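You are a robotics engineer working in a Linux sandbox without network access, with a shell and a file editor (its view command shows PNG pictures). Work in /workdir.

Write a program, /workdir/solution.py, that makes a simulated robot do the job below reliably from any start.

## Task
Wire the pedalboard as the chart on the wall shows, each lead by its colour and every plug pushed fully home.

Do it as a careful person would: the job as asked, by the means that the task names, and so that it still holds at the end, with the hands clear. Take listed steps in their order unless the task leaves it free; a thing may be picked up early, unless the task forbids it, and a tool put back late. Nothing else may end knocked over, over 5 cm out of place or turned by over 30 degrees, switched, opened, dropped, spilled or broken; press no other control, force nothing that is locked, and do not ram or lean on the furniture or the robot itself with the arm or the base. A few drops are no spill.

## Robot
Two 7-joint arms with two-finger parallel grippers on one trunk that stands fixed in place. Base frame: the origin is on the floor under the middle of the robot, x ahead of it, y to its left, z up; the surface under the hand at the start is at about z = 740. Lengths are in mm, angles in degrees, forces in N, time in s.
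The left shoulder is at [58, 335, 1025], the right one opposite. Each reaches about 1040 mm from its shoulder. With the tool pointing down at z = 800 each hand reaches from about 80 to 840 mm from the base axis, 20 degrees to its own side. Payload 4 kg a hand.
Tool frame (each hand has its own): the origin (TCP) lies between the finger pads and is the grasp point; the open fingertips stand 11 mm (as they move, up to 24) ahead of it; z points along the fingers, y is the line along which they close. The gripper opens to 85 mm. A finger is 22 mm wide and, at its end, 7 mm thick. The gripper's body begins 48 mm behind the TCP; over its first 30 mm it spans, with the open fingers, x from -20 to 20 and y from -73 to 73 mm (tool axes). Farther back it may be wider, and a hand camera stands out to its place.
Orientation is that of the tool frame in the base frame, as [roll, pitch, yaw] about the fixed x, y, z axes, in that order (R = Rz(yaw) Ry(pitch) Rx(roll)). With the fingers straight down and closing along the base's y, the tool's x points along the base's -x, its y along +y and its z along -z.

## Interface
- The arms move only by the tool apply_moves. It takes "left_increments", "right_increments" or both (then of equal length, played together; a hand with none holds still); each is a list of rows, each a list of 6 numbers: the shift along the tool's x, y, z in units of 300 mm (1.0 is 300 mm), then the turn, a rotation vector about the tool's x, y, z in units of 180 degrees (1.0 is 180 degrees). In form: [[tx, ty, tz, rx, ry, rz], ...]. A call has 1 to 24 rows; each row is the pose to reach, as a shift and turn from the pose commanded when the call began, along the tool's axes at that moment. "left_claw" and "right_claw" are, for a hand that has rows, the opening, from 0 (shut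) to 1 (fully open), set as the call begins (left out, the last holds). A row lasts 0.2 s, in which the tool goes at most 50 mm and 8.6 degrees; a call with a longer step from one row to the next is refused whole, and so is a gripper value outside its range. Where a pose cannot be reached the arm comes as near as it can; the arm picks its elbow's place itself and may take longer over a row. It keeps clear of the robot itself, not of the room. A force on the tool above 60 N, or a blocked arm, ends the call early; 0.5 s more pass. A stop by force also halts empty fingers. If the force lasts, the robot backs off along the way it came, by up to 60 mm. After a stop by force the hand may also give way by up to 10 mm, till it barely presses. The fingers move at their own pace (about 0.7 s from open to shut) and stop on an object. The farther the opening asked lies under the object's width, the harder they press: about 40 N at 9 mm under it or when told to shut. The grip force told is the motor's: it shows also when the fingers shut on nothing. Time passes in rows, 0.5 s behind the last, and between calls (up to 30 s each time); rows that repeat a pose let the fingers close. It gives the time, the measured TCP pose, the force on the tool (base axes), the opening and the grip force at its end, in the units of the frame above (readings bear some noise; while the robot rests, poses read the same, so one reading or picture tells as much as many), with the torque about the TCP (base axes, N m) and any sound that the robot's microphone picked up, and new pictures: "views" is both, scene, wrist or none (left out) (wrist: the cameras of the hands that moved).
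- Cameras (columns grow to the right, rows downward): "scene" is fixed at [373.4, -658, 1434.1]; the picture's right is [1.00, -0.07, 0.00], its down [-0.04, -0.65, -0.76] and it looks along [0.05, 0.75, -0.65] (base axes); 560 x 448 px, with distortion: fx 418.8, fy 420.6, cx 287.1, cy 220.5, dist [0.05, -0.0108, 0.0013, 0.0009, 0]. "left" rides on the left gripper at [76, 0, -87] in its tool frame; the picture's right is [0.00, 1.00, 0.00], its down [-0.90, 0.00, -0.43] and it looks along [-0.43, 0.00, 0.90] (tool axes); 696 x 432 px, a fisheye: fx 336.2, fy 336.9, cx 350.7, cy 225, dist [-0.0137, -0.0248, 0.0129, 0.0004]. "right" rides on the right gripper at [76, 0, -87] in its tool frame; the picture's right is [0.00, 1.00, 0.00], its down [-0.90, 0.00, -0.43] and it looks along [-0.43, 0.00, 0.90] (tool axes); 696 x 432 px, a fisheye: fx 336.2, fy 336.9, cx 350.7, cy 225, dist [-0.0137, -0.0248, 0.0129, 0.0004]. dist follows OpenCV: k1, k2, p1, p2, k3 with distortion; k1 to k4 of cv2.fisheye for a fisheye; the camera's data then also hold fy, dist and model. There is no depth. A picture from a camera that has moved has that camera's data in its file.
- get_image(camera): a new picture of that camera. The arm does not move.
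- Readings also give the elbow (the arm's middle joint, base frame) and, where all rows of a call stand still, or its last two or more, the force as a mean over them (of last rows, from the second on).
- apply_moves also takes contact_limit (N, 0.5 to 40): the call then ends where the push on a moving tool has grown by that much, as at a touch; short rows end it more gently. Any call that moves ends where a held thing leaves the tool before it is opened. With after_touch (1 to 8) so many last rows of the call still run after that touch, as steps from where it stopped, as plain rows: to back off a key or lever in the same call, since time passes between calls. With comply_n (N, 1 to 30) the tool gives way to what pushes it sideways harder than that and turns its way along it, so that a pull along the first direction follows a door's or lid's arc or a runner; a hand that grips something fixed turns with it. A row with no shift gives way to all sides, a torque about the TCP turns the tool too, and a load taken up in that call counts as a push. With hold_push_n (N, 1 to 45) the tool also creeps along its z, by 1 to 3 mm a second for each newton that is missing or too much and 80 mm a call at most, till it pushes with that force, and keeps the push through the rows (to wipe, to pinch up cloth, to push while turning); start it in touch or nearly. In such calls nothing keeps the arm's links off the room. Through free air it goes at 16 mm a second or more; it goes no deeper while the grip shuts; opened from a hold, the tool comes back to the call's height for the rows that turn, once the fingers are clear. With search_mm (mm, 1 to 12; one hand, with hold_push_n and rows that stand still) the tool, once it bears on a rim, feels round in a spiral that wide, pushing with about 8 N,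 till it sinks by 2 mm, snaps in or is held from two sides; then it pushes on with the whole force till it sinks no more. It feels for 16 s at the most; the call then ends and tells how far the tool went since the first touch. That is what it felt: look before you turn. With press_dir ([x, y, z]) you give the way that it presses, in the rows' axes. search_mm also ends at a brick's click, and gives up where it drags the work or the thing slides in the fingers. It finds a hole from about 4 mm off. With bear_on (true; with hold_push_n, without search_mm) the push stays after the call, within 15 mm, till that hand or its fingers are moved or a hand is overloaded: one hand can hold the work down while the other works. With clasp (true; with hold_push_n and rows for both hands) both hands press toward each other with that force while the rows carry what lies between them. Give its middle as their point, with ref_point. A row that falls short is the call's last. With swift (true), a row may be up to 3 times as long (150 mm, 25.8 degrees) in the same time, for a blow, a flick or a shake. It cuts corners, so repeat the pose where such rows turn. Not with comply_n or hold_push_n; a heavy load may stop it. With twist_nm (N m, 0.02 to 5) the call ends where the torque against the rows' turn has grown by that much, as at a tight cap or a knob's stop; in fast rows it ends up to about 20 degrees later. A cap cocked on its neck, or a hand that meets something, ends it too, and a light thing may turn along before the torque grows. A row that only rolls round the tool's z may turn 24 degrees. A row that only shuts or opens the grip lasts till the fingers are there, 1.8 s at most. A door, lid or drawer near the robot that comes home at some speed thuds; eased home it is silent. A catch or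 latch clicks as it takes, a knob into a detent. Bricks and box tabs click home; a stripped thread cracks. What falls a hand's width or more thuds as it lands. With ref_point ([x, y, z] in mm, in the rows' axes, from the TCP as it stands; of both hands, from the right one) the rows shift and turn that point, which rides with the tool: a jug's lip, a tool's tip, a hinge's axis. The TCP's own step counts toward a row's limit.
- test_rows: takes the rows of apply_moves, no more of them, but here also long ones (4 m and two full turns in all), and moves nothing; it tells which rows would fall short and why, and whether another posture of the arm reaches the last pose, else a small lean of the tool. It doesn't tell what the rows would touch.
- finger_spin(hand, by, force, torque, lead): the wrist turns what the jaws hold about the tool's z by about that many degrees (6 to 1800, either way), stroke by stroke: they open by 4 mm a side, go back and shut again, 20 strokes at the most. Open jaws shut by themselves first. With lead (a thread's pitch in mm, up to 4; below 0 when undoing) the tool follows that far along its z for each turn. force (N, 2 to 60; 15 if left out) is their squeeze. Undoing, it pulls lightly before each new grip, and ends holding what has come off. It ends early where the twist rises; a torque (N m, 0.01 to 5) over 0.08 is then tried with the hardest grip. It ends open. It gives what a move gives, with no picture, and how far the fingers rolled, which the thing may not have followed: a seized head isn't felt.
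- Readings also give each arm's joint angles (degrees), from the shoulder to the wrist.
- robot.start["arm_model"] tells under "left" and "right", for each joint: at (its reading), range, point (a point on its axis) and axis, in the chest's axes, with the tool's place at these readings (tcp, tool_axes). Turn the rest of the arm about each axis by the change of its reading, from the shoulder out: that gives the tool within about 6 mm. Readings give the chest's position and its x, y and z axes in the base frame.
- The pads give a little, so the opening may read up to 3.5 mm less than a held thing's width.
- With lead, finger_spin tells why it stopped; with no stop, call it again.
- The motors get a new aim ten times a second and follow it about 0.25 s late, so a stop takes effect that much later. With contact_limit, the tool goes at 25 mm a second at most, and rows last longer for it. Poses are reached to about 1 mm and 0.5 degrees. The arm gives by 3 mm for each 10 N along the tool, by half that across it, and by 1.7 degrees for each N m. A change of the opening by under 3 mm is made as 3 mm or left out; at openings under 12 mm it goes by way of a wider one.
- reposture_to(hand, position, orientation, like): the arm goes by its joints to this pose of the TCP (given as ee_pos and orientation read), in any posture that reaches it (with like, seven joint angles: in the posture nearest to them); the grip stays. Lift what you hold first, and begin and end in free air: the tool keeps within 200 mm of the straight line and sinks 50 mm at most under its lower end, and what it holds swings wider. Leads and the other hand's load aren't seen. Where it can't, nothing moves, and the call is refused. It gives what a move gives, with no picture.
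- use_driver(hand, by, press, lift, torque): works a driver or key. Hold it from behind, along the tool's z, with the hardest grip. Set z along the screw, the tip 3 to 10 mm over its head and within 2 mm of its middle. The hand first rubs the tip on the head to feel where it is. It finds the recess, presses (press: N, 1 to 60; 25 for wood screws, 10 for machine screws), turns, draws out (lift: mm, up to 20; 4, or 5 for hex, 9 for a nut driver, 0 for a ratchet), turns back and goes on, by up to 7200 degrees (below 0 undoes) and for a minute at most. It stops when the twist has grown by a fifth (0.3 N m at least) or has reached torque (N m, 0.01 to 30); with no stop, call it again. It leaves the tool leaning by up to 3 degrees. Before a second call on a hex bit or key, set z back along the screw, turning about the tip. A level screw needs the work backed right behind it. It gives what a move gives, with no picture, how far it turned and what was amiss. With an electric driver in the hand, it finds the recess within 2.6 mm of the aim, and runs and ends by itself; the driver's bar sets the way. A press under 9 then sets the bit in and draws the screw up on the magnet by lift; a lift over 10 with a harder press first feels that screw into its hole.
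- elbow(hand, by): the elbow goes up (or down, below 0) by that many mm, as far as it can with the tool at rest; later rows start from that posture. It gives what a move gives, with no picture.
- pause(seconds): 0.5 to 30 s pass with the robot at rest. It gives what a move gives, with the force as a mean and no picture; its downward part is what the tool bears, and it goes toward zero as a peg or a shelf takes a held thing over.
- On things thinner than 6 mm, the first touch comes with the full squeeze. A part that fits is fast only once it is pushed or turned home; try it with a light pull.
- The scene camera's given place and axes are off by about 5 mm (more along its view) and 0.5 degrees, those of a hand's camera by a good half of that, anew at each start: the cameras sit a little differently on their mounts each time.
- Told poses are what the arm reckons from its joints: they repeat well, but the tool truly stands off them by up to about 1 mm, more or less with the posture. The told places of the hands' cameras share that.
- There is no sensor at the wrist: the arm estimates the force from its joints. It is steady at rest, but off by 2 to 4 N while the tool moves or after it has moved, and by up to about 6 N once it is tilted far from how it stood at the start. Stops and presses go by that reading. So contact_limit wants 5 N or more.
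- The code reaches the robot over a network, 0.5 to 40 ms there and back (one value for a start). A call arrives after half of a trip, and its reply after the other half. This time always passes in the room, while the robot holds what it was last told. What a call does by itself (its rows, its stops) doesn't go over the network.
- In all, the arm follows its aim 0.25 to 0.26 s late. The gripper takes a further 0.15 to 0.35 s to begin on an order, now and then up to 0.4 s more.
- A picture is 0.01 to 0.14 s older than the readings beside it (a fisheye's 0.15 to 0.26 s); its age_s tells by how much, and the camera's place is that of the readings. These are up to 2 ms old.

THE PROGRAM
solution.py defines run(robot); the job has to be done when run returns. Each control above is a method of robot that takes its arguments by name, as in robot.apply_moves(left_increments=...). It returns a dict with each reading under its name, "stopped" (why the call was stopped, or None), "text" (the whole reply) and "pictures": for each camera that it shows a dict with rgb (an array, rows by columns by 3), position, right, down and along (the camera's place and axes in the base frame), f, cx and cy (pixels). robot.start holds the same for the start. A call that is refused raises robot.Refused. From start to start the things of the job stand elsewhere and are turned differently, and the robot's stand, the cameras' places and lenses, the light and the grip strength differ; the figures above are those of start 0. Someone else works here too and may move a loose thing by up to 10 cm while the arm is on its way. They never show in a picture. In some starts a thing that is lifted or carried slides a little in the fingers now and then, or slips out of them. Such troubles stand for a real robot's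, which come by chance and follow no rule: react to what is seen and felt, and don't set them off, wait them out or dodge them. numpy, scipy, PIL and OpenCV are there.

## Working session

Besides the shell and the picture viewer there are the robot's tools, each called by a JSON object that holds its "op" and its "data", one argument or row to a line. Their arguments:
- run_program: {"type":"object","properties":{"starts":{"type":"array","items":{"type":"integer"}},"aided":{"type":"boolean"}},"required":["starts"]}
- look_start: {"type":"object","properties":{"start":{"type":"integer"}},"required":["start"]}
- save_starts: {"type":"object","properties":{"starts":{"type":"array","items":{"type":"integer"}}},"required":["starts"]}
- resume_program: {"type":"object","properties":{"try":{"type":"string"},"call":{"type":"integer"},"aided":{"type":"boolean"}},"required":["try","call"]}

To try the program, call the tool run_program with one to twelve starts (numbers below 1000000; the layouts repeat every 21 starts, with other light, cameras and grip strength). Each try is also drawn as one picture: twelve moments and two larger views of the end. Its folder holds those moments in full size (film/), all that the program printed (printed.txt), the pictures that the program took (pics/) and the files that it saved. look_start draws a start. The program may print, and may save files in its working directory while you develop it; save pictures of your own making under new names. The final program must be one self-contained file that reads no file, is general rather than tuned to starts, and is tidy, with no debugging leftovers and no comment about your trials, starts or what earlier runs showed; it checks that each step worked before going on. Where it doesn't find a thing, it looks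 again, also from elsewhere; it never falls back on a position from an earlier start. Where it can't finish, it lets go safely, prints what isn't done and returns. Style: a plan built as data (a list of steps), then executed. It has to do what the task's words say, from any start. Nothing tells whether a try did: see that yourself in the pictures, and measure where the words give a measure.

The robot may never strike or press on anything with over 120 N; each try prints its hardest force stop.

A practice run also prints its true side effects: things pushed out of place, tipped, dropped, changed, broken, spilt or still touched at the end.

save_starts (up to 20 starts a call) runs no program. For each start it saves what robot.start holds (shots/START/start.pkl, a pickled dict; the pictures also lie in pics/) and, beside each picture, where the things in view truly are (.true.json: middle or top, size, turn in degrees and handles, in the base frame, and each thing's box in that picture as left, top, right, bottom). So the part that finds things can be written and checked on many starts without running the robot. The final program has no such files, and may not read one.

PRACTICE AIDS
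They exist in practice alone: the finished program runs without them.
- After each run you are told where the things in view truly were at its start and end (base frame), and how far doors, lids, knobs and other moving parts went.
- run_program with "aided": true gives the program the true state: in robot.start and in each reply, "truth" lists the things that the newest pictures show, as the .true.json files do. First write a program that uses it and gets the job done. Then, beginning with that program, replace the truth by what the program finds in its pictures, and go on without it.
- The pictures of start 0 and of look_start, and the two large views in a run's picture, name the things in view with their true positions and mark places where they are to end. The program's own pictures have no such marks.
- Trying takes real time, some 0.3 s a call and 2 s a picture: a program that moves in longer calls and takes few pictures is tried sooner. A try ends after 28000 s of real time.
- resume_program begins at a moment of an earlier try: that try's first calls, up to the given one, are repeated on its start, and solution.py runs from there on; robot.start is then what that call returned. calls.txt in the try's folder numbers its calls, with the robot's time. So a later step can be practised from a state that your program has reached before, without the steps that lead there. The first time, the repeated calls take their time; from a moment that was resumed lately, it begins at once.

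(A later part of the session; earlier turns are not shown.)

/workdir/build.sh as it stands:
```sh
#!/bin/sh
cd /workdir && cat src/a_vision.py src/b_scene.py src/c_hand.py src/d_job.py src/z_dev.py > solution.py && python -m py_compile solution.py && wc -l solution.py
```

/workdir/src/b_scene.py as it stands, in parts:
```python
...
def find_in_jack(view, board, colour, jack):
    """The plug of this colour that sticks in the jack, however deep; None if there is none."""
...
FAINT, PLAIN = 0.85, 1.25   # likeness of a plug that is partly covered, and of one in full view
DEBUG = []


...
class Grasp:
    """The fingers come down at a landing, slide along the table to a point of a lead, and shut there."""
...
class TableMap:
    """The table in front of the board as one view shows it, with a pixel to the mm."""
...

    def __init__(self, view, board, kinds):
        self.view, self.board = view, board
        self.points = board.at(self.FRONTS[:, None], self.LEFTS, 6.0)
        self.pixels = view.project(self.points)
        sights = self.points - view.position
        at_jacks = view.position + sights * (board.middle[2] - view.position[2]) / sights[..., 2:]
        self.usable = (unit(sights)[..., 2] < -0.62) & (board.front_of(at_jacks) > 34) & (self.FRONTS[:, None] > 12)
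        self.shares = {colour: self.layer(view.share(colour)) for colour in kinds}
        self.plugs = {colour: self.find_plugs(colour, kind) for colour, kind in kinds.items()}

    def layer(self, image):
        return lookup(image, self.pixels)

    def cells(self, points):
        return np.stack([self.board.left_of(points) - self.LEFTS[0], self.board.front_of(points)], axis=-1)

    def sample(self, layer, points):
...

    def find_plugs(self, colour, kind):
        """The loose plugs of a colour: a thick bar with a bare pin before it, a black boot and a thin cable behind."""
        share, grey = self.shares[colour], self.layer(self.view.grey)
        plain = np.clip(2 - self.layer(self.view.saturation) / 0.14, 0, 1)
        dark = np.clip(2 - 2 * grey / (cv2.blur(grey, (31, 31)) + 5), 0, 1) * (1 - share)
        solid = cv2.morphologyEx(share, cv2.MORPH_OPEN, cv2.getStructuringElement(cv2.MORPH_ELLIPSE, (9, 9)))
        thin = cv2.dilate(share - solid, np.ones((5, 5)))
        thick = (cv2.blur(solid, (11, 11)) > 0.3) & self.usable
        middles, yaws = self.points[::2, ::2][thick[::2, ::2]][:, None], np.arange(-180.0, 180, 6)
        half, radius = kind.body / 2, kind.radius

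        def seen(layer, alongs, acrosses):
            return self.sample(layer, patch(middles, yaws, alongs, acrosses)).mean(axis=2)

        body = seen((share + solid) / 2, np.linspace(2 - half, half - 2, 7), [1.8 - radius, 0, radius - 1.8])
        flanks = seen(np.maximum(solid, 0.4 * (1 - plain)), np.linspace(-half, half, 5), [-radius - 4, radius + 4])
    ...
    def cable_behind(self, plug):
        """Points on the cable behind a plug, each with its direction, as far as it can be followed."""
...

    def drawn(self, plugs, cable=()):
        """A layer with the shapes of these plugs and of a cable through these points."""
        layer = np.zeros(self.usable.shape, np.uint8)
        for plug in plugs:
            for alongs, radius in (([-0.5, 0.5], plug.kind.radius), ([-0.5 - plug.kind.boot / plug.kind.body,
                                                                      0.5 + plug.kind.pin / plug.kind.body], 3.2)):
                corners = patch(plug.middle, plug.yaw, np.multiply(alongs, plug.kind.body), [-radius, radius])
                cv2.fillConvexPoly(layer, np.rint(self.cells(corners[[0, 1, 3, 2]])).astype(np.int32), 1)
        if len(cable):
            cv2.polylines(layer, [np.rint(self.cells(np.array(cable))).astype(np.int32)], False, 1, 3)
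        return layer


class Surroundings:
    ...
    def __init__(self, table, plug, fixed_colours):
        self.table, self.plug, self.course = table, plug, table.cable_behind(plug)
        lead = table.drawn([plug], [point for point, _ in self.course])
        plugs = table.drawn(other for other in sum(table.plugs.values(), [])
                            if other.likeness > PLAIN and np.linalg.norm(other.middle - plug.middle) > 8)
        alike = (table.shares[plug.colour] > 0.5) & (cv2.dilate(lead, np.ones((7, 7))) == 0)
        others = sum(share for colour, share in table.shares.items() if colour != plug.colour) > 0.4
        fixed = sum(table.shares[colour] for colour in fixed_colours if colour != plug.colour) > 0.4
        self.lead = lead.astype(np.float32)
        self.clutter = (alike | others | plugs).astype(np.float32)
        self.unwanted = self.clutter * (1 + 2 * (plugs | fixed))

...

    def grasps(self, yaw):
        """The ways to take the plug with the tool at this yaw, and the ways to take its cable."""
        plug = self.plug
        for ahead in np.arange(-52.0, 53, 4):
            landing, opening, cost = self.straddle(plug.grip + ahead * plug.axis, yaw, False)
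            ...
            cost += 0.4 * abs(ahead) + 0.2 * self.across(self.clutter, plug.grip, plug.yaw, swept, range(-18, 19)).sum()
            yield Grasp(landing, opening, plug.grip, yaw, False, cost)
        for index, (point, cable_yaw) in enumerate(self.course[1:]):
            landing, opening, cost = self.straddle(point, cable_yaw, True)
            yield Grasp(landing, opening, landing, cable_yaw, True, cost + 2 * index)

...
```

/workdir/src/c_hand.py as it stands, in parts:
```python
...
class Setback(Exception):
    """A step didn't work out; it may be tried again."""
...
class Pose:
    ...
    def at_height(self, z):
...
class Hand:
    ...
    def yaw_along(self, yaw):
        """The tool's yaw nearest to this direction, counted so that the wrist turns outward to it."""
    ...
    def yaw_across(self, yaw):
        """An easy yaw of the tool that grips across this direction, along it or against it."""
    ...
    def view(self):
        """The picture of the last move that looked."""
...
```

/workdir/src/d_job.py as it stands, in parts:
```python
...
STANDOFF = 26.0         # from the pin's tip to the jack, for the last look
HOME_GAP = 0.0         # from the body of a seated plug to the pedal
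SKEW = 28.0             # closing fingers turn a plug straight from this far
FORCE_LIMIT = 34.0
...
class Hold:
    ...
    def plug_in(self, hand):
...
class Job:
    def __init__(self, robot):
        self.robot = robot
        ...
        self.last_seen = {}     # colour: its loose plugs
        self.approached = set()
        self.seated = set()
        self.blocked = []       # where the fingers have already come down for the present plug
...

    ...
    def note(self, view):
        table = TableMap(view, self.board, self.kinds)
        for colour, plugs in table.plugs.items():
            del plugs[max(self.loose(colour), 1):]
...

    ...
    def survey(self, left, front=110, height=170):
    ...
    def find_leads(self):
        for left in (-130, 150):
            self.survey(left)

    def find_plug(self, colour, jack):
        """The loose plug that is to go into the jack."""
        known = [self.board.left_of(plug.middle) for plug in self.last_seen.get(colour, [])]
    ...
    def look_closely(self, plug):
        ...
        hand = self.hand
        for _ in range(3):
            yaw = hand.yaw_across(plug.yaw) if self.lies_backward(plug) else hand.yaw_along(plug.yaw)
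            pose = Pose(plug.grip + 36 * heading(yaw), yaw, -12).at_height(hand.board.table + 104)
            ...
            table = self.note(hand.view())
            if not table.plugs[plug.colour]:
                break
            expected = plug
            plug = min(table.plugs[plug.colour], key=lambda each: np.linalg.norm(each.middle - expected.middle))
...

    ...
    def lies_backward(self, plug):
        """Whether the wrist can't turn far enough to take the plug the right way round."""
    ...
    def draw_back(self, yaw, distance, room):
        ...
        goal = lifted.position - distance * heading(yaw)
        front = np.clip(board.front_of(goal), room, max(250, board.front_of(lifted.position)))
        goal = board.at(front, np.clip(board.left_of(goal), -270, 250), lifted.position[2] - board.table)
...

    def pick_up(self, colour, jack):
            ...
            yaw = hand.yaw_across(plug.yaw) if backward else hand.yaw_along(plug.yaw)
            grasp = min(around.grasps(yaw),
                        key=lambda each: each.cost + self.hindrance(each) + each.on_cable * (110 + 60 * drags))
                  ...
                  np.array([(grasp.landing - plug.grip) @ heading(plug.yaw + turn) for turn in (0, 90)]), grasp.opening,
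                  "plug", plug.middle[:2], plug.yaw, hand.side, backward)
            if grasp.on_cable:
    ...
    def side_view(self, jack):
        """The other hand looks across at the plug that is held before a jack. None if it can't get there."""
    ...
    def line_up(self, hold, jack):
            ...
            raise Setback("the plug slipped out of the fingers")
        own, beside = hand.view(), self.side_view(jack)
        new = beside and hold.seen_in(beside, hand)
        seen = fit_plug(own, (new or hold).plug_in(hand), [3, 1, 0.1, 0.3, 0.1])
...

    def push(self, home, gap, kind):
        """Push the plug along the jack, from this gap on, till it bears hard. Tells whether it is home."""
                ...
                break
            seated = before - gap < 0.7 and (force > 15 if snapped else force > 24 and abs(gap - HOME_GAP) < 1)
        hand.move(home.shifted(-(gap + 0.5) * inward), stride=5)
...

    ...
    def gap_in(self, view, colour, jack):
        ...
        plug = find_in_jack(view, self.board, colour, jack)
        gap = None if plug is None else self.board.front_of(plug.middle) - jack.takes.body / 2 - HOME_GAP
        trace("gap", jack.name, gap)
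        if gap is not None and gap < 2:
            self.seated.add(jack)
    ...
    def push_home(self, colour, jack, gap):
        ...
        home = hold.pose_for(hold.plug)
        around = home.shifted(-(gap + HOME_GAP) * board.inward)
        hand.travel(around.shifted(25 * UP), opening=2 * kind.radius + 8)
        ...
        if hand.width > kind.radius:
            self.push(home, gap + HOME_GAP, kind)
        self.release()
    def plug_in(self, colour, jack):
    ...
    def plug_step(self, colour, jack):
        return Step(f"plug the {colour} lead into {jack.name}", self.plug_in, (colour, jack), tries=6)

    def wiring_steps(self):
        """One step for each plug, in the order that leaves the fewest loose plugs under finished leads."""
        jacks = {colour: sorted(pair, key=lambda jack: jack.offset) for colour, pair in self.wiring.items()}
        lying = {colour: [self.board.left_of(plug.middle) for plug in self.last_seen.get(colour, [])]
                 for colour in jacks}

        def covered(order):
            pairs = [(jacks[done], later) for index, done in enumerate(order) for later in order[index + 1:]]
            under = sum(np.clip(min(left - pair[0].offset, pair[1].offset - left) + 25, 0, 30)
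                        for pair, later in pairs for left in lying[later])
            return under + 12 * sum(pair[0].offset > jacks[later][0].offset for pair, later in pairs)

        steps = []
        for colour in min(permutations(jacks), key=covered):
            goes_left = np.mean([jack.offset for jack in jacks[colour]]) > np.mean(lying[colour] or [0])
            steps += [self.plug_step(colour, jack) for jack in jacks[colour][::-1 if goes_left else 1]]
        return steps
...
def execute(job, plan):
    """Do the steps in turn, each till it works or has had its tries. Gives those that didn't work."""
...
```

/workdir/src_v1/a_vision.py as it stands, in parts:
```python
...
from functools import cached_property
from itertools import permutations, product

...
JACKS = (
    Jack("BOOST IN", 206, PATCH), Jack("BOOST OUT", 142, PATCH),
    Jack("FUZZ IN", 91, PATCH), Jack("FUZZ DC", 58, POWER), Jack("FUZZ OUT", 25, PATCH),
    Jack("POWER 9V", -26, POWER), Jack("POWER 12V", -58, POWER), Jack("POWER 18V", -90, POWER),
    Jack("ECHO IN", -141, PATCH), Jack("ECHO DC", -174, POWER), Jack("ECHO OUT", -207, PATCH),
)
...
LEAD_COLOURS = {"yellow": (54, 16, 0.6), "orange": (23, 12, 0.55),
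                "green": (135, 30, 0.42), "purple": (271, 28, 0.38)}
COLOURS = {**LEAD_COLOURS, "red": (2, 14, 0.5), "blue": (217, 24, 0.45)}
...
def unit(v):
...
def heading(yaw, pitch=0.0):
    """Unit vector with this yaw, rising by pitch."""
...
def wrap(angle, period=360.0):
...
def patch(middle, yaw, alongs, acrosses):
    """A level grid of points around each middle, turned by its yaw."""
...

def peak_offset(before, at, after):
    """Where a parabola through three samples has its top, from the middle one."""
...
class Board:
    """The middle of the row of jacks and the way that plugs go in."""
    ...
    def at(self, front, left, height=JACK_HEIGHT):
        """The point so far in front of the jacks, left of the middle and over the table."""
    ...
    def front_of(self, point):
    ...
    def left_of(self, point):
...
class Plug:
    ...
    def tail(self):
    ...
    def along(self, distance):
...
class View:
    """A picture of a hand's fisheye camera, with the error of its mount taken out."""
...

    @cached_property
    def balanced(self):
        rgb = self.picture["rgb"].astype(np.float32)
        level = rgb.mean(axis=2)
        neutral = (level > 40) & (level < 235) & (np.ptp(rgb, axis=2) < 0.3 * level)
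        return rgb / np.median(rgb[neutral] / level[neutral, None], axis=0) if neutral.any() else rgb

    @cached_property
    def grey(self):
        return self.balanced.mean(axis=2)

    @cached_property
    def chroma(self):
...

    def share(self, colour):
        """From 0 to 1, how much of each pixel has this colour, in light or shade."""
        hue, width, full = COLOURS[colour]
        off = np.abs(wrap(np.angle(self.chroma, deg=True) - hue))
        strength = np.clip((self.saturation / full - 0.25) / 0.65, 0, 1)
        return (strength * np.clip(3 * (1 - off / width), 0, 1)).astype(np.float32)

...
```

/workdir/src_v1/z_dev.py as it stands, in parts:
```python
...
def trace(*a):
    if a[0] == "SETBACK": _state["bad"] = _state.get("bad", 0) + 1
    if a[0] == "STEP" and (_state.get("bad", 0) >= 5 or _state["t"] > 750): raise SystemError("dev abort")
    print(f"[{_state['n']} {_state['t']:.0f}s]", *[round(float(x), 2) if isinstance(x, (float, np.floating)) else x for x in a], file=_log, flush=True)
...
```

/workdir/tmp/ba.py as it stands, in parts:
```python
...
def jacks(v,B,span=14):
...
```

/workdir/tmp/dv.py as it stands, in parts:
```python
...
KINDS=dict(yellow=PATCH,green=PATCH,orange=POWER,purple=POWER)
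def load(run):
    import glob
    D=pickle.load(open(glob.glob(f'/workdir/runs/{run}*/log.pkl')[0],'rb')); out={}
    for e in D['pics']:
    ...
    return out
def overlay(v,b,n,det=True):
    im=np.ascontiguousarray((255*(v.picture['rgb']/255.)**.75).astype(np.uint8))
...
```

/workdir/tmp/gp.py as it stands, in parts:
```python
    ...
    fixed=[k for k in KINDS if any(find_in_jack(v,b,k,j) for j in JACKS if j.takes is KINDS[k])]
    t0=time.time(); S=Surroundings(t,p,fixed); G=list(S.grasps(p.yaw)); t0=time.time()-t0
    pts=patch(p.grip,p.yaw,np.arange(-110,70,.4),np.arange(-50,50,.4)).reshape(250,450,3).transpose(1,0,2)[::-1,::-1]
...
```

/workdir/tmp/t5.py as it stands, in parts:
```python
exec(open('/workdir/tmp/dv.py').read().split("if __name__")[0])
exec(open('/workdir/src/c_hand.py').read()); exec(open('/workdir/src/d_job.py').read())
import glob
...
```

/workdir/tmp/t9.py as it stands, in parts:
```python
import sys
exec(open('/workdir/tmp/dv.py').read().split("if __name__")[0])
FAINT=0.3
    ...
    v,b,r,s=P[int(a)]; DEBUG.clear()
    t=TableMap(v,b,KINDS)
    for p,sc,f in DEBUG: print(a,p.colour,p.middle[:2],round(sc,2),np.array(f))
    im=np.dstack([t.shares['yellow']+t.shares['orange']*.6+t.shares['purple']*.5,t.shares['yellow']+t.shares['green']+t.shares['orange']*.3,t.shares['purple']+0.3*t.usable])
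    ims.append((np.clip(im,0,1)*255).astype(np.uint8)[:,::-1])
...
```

```bash
cd /workdir && python - <<'EOF'
import re
def sub(f,a,b,n=1):
    s=open(f).read(); assert s.count(a)>=1,(f,a); assert n!=1 or s.count(a)==1,(f,a,s.count(a)); open(f,'w').write(s.replace(a,b))
A,B,D='src/a_vision.py','src/b_scene.py','src/d_job.py'
sub(A,'''    def share(self, colour):
        """From 0 to 1, how much of each pixel has this colour, in light or shade."""
        hue, width, full = COLOURS[colour]
        off = np.abs(wrap(np.angle(self.chroma, deg=True) - hue))
        strength = np.clip((self.saturation / full - 0.25) / 0.65, 0, 1)
''','''    @cached_property
    def glare(self):
        """From 0 to 1, how overexposed the red is; that makes warm colours paler and more yellow."""
        return np.clip((cv2.GaussianBlur(self.picture["rgb"][..., 0].astype(np.float32), (0, 0), 0.6) - 225) / 27, 0, 1)

    def share(self, colour):
        """From 0 to 1, how much of each pixel has this colour, in light or shade."""
        hue, width, full = COLOURS[colour]
        glare = self.glare * (colour in ("yellow", "orange"))
        off = np.abs(wrap(np.angle(self.chroma, deg=True) - 10 * glare - hue))
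        strength = np.clip((self.saturation * (1 + glare) / full - 0.25) / 0.65, 0, 1)
''')
sub(B,'''    def __init__(self, view, board, kinds):
''','''    def __init__(self, view, board, kinds, occupied=()):
''')
sub(B,'''        self.usable = (unit(sights)[..., 2] < -0.62) & (board.front_of(at_jacks) > 34) & (self.FRONTS[:, None] > 12)
        self.shares = {colour: self.layer(view.share(colour)) for colour in kinds}
        self.plugs = {colour: self.find_plugs(colour, kind) for colour, kind in kinds.items()}
''','''        self.shares = {colour: self.layer(view.share(colour)) for colour in kinds}
        self.plugs = {}
        for colour, kind in kinds.items():
            usable = (unit(sights)[..., 2] < -0.62) & (self.FRONTS[:, None] > 14)
            for jack in occupied.get(colour, ()):
                usable &= (board.front_of(at_jacks) > 42) | (np.abs(board.left_of(at_jacks) - jack.offset) > 14)
            self.plugs[colour] = self.find_plugs(colour, kind, usable)
''')
sub(B,"kinds, occupied=()):","kinds, occupied):")
sub(B,"def find_plugs(self, colour, kind):","def find_plugs(self, colour, kind, usable):")
sub(B,"> 0.3) & self.usable","> 0.3) & usable")
sub(B,"np.zeros(self.usable.shape, np.uint8)","np.zeros(self.points.shape[:2], np.uint8)")
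sub(B,'''    def drawn(self, plugs, cable=()):''','''    def crossings(self, plug):
        """Where other leads lie over a plug or its cable: their colours, and how far behind its tail."""
        course = np.array([plug.tip] + [point for point, _ in self.cable_behind(plug)])
        marks = np.r_[-np.linalg.norm(plug.tip - plug.tail), 5.0 * np.arange(len(course) - 1)]
        behind = np.arange(marks[0], marks[-1])
        line = np.transpose([np.interp(behind, marks, values) for values in course.T])
        own = self.sample(self.shares[plug.colour], line)
        return [(colour, distance) for colour, share in self.shares.items() if colour != plug.colour
                for distance in behind[(self.sample(share, line) > 0.7) & (own < 0.3)]]

    def drawn(self, plugs, cable=()):''')
sub(B,'''        self.table, self.plug, self.course = table, plug, table.cable_behind(plug)
''','''        self.table, self.plug, self.course = table, plug, table.cable_behind(plug)
        self.fixed_colours = fixed_colours
''')
sub(B,'''    def grasps(self, yaw):
        """The ways to take the plug with the tool at this yaw, and the ways to take its cable."""
        plug = self.plug
''','''    def hook(self, goal):
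        """How far behind the plug's tail a plugged lead lies over it that is also in its way to the goal, or None."""
        way = np.linspace(self.plug.tail, goal, 200)
        return max((behind for colour, behind in self.table.crossings(self.plug)
                    if colour in self.fixed_colours and -12 < behind < 35
                    and self.table.sample(self.table.shares[colour], way[20:]).max() > 0.5), default=None)

    def grasps(self, yaw, goal):
        """The ways to take the plug with the tool at this yaw, and the ways to take its cable."""
        plug, hook = self.plug, self.hook(goal)
''')
sub(B,'''            yield Grasp(landing, opening, plug.grip, yaw, False, cost)''','''            yield Grasp(landing, opening, plug.grip, yaw, False, cost + 200 * (hook is not None))''')
sub(B,'''            yield Grasp(landing, opening, landing, cable_yaw, True, cost + 2 * index)''','''            cost += 2 * index + 200 * (hook is not None and 5 * index < hook)
            cost += 4 * max(self.table.board.front_of(point - 40 * heading(cable_yaw)) - NEAR_LIMIT, 0)
            yield Grasp(landing, opening, landing, cable_yaw, True, cost)''')
sub(B,'''DEBUG = []
''','''NEAR_LIMIT = 250.0          # nothing is drawn farther from the board, toward the table's edge
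DEBUG = []
''')
sub(D,"max(250, board.front_of(lifted.position))","max(NEAR_LIMIT, board.front_of(lifted.position))")
sub(D,"grasp = min(around.grasps(yaw),","grasp = min(around.grasps(yaw, self.board.at(70, jack.offset, 0)),")
sub(D,'''"plug", plug.middle[:2], plug.yaw, hand.side, backward)''','''"plug", plug.middle[:2], plug.yaw, hand.side, backward, "hook", around.hook(self.board.at(70, jack.offset, 0)))''')
sub(D,'''        table = TableMap(view, self.board, self.kinds)
''','''        occupied = {colour: self.seated.intersection(jacks) for colour, jacks in self.wiring.items()}
        table = TableMap(view, self.board, self.kinds, occupied)
''')
sub(D,'''        for left in (-130, 150):
            self.survey(left)
''','''        for left in (-130, 150):
            table = self.survey(left)
            self.lying_over |= {(upper, colour) for colour, plugs in table.plugs.items() for plug in plugs
                                for upper, _ in table.crossings(plug)}
''')
sub(D,'''        self.approached = set()
''','''        self.lying_over = set()     # colours of leads that cross: the upper one, the lower one
        self.approached = set()
''')
sub(D,'''        lying = {colour: [self.board.left_of(plug.middle) for plug in self.last_seen.get(colour, [])]
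                 for colour in jacks}

        def covered(order):
            pairs = [(jacks[done], later) for index, done in enumerate(order) for later in order[index + 1:]]
            under = sum(np.clip(min(left - pair[0].offset, pair[1].offset - left) + 25, 0, 30)
                        for pair, later in pairs for left in lying[later])
            return under + 12 * sum(pair[0].offset > jacks[later][0].offset for pair, later in pairs)

        steps = []
        for colour in min(permutations(jacks), key=covered):
            goes_left = np.mean([jack.offset for jack in jacks[colour]]) > np.mean(lying[colour] or [0])
''','''        lying = {colour: [plug.middle for plug in self.last_seen.get(colour, [])] for colour in jacks}
        board = self.board

        def trouble(first, later):
            right, left = (jack.offset for jack in jacks[first])
            covered = sum(np.clip(min(board.left_of(point) - right, left - board.left_of(point)) + 25, 0, 30)
                          * np.interp(board.front_of(point), [60, 200], [1.3, 0.4]) for point in lying[later])
            return covered + 30 * ((later, first) in self.lying_over) + 12 * (right > jacks[later][0].offset)

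        steps = []
        for colour in min(permutations(jacks), key=lambda order: sum(starmap(trouble, combinations(order, 2)))):
            lies_at = np.mean([board.left_of(point) for point in lying[colour]] or [0])
            goes_left = np.mean([jack.offset for jack in jacks[colour]]) > lies_at
''')
sub(D,'in the order that leaves the fewest loose plugs under finished leads."""','upper leads first, and with few loose plugs left under finished leads."""')
sub(A,"from itertools import permutations, product","from itertools import combinations, permutations, product, starmap")
sub(D,'''HOME_GAP = 0.0         # from the body of a seated plug to the pedal
''','''HOME_GAP = 0.9          # the body of a seated plug is seen nearer to the pedal than this
''')
sub(D,"force > 24 and abs(gap - HOME_GAP) < 1)","force > 24 and abs(gap) < 1)")
sub(D,"- jack.takes.body / 2 - HOME_GAP\n","- jack.takes.body / 2\n")
sub(D,"if gap is not None and gap < 2:","if gap is not None and gap < HOME_GAP:")
sub(D,"-(gap + HOME_GAP) * board.inward","-gap * board.inward")
sub(D,"self.push(home, gap + HOME_GAP, kind)","self.push(home, gap, kind)")
sub(D,"(colour, jack), tries=6)","(colour, jack), tries=3)")
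sub(D,'''        for _ in range(3):
            execute(job, undone)''','''        for _ in range(6):
            execute(job, undone)''')
sub(D,'''        own, beside = hand.view(), self.side_view(jack)
''','''        own = hand.view()
        body = hold.plug_in(hand).along(np.arange(-20.0, 21))
        trace("colour", np.round([own.sample(own.share(colour), body).sum() for colour in LEAD_COLOURS]), hold.plug.colour)
        if max(LEAD_COLOURS, key=lambda colour: own.sample(own.share(colour), body).sum()) != hold.plug.colour:
            raise Setback("another plug is in the fingers")
        beside = self.side_view(jack)
''')
sub('src/z_dev.py','>= 5 or _state["t"] > 750','>= 9 or _state["t"] > 1100')
sub('tmp/dv.py','TableMap(v,b,KINDS)','TableMap(v,b,KINDS,occ(v,b))')
sub('tmp/dv.py','def overlay','def occ(v,b): return {k:[j for j in JACKS if j.takes is KINDS[k] and (lambda p:p is not None and b.front_of(p.middle)<j.takes.body/2+3)(find_in_jack(v,b,k,j))] for k in KINDS}\ndef overlay')
sub('tmp/gp.py','TableMap(v,b,KINDS)','TableMap(v,b,KINDS,occ(v,b))')
sub('tmp/gp.py','S.grasps(p.yaw)','S.grasps(p.yaw,p.tip)')
sub('tmp/t9.py','TableMap(v,b,KINDS)','TableMap(v,b,KINDS,occ(v,b))')
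sub('tmp/t9.py','+0.3*t.usable','')
sub('tmp/lg.sh','screws|','screws|colour|')
EOF
cat > tmp/t11.py <<'EOF'
# detector under changed exposure; crossings at the start
exec(open('/workdir/tmp/dv.py').read().split("if __name__")[0])
for run,n in (('015_start7',149),('015_start7',148),('015_start15',46),('015_start2',111),('013_start8',27)):
    P=load(run); v,b,r,s=P[max(k for k in P if k<=n)]
    for g in (0.6,1,1.15,1.3):
        p=dict(v.picture); p['rgb']=np.clip(p['rgb']*float(g),0,255).astype(np.uint8)
        w=View(p); w.position,w.axes=v.position,v.axes
        t=TableMap(w,b,KINDS,occ(v,b)); print(run,n,g,{c[0]:[round(q.likeness,2) for q in ps] for c,ps in t.plugs.items() if ps})
import glob
for f in sorted(glob.glob('/workdir/runs/015_*')):
    run=f.split('/')[-1]; D=pickle.load(open(f+'/log.pkl','rb')); P=load(run+'/../'+run) if False else None
    P={}
    for e in D['pics']:
        for side,p in e['reply']['pictures'].items():
            m,mid,yaw=D['cal'][side]; P[e['n']]=(View(p,m),Board(mid,yaw))
    n0=int(next(l for l in open(f+'/log.txt') if 'STEP plug' in l).split()[0][1:])
    ns=sorted(k for k in P if k<=n0)[-2:]; out=[]
    for n in ns:
        t=TableMap(*P[n],KINDS,{}); out.append(sorted({u[0]+'>'+c[0] for c,ps in t.plugs.items() for p in ps for u,_ in t.crossings(p)}))
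    print(run,ns,out)
EOF
sed -i "s#glob.glob(f'/workdir/runs/{run}\*/log.pkl')\[0\]#sorted(glob.glob(f'/workdir/runs/{run}*/log.pkl'),key=len)[0]#" tmp/dv.py; python tmp/t11.py | sed 's/np.float32//g; s/np.float64//g'
```

```text
015_start7 149 0.6 {}
015_start7 149 1 {'y': [(1.8)], 'o': [(1.84), (1.82)]}
015_start7 149 1.15 {'y': [(1.02)]}
015_start7 149 1.3 {}
015_start7 148 0.6 {'y': [(1.57)], 'o': [(1.62)]}
015_start7 148 1 {'y': [(1.84)], 'o': [(1.87), (1.85)]}
015_start7 148 1.15 {'y': [(1.84)], 'o': [(1.6)]}
015_start7 148 1.3 {'y': [(1.67)]}
015_start15 46 0.6 {'y': [(1.82), (1.63)], 'g': [(1.26), (1.05)], 'o': [(1.52), (1.36)], 'p': [(1.73)]}
015_start15 46 1 {'y': [(1.81), (1.52)], 'g': [(1.28), (1.03)], 'o': [(1.55), (1.38)], 'p': [(1.73)]}
015_start15 46 1.15 {'y': [(1.5), (1.32)], 'g': [(1.28), (1.03)], 'o': [(1.2), (0.91)], 'p': [(1.73)]}
015_start15 46 1.3 {'y': [(1.72), (1.51)], 'g': [(1.28), (1.03)], 'o': [(1.48), (1.38)], 'p': [(1.73)]}
015_start2 111 0.6 {'y': [(1.79), (1.38)], 'g': [(1.85), (1.85)], 'o': [(1.14)]}
015_start2 111 1 {'y': [(1.73), (1.41)], 'g': [(1.86), (1.85)], 'o': [(1.61), (1.54)]}
015_start2 111 1.15 {'y': [(1.65), (1.42)], 'g': [(1.86), (1.85)], 'o': [(1.46), (1.37)]}
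015_start2 111 1.3 {'y': [(1.68), (1.43)], 'g': [(1.86), (1.85)]}
013_start8 27 0.6 {'y': [(1.81), (1.48)], 'g': [(1.88), (1.88)], 'o': [(1.84), (1.77)], 'p': [(1.87), (1.86)]}
013_start8 27 1 {'y': [(1.79), (1.43)], 'g': [(1.88), (1.88)], 'o': [(1.79), (1.57)], 'p': [(1.89), (1.88)]}
013_start8 27 1.15 {'y': [(1.57), (1.41)], 'g': [(1.89), (1.88)], 'o': [(1.89), (1.82)], 'p': [(1.89), (1.88)]}
013_start8 27 1.3 {'y': [(1.41)], 'g': [(1.89), (1.88)], 'o': [(1.79)], 'p': [(1.84), (1.82)]}
015_start1 [22, 24] [[], ['y>o']]
015_start11 [25, 26] [[], []]
015_start12 [22, 24] [[], []]
015_start13 [22, 24] [[], []]
015_start14 [22, 24] [['o>y'], []]
015_start15 [22, 24] [[], []]
015_start16 [22, 24] [[], []]
015_start17 [22, 24] [[], []]
015_start18 [22, 24] [[], []]
015_start19 [22, 24] [[], []]
015_start2 [22, 24] [['g>o'], ['g>o']]
015_start7 [24, 26] [[], []]
```

```bash
cd /workdir && python - <<'EOF'
def sub(f,a,b,n=1):
    s=open(f).read(); assert s.count(a)==1,(f,a,s.count(a)); open(f,'w').write(s.replace(a,b))
A,B,D='src/a_vision.py','src/b_scene.py','src/d_job.py'
sub(B,'''        self.shares = {colour: self.layer(view.share(colour)) for colour in kinds}
        self.plugs = {}
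        for colour, kind in kinds.items():
''','''        glare, self.shares, self.plugs = self.layer(view.glare), {}, {}
        for colour, kind in kinds.items():
            share = self.layer(view.share(colour))
            self.shares[colour] = np.maximum(share, glare * cv2.morphologyEx(share, cv2.MORPH_CLOSE, disc(11)))
''')
sub(B,"cv2.getStructuringElement(cv2.MORPH_ELLIPSE, (9, 9))","disc(9)")
sub(A,'''def peak_offset(''','''def disc(width):
    return cv2.getStructuringElement(cv2.MORPH_ELLIPSE, (width, width))


def peak_offset(''')
sub(B,'''        alike = (table.shares[plug.colour] > 0.5) & (cv2.dilate(lead, np.ones((7, 7))) == 0)
        others = sum(share for colour, share in table.shares.items() if colour != plug.colour) > 0.4
        fixed = sum(table.shares[colour] for colour in fixed_colours if colour != plug.colour) > 0.4
''','''        own = table.shares[plug.colour] > 0.5
        alike = own & (cv2.dilate(lead, np.ones((7, 7))) == 0)
        others = ~own & (sum(share for colour, share in table.shares.items() if colour != plug.colour) > 0.4)
        fixed = others & (sum(table.shares[colour] for colour in fixed_colours) > 0.4)
''')
sub(D,"body = hold.plug_in(hand).along(np.arange(-20.0, 21))","body = patch(hold.plug_in(hand).middle, hand.aim.yaw, np.arange(-15, 16), [-4, -2, 0, 2, 4])")
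EOF
sed -i '/^import glob/,$d' tmp/t11.py; sed -i 's/(0.6,1,1.15,1.3)/(1,1.15,1.3)/' tmp/t11.py; python tmp/t11.py | sed 's/np.float32//g; s/np.float64//g'; ./build.sh
```

```text
015_start7 149 1 {'y': [(1.88)], 'o': [(1.87), (1.87)]}
015_start7 149 1.15 {'y': [(1.88)], 'o': [(1.88), (1.87)]}
015_start7 149 1.3 {'y': [(1.9)], 'o': [(1.85)]}
015_start7 148 1 {'y': [(1.86)], 'o': [(1.87), (1.86)]}
015_start7 148 1.15 {'y': [(1.88)], 'o': [(1.88), (1.87)]}
015_start7 148 1.3 {'y': [(1.89)], 'o': [(1.89), (1.77)]}
015_start15 46 1 {'y': [(1.81), (1.54)], 'g': [(1.28), (1.03)], 'o': [(1.55), (1.38)], 'p': [(1.73)]}
015_start15 46 1.15 {'y': [(1.76), (1.53)], 'g': [(1.28), (1.03)], 'o': [(1.44), (1.35)], 'p': [(1.73)]}
015_start15 46 1.3 {'y': [(1.8), (1.56)], 'g': [(1.28), (1.03)], 'o': [(1.51), (1.39)], 'p': [(1.73)]}
015_start2 111 1 {'y': [(1.73), (1.41)], 'g': [(1.86), (1.85)], 'o': [(1.63), (1.56)]}
015_start2 111 1.15 {'y': [(1.73), (1.42)], 'g': [(1.86), (1.85)], 'o': [(1.72), (1.71)]}
015_start2 111 1.3 {'y': [(1.73), (1.44)], 'g': [(1.86), (1.85)], 'o': [(1.72), (1.71)]}
013_start8 27 1 {'y': [(1.79), (1.43)], 'g': [(1.88), (1.88)], 'o': [(1.86), (1.81)], 'p': [(1.89), (1.88)]}
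013_start8 27 1.15 {'y': [(1.65), (1.41)], 'g': [(1.89), (1.88)], 'o': [(1.89), (1.82)], 'p': [(1.89), (1.88)]}
013_start8 27 1.3 {'y': [(1.58), (1.41)], 'g': [(1.89), (1.88)], 'o': [(1.89), (1.86)], 'p': [(1.85), (1.85)]}
1366 solution.py
```

```bash
cd /workdir && python - <<'EOF'
def sub(f,a,b,n=1):
    s=open(f).read(); assert s.count(a)==1,(f,a,s.count(a)); open(f,'w').write(s.replace(a,b))
D='src/d_job.py'
sub(D,'''        for _ in range(3):
            yaw = hand.yaw_across(plug.yaw) if self.lies_backward(plug) else hand.yaw_along(plug.yaw)
            pose = Pose(plug.grip + 36 * heading(yaw), yaw, -12).at_height(hand.board.table + 104)
''','''        for ahead, height in ((36, 104), (20, 120), (50, 112)):
            yaw = hand.yaw_across(plug.yaw) if self.lies_backward(plug) else hand.yaw_along(plug.yaw)
            pose = Pose(plug.grip + ahead * heading(yaw), yaw, -12).at_height(hand.board.table + height)
''')
sub(D,'''            if not table.plugs[plug.colour]:
                break
''','''            if not table.plugs[plug.colour]:
                continue
''')
EOF
./build.sh && python -c "import solution"; rm -f log.txt
```

```text
1366 solution.py
```

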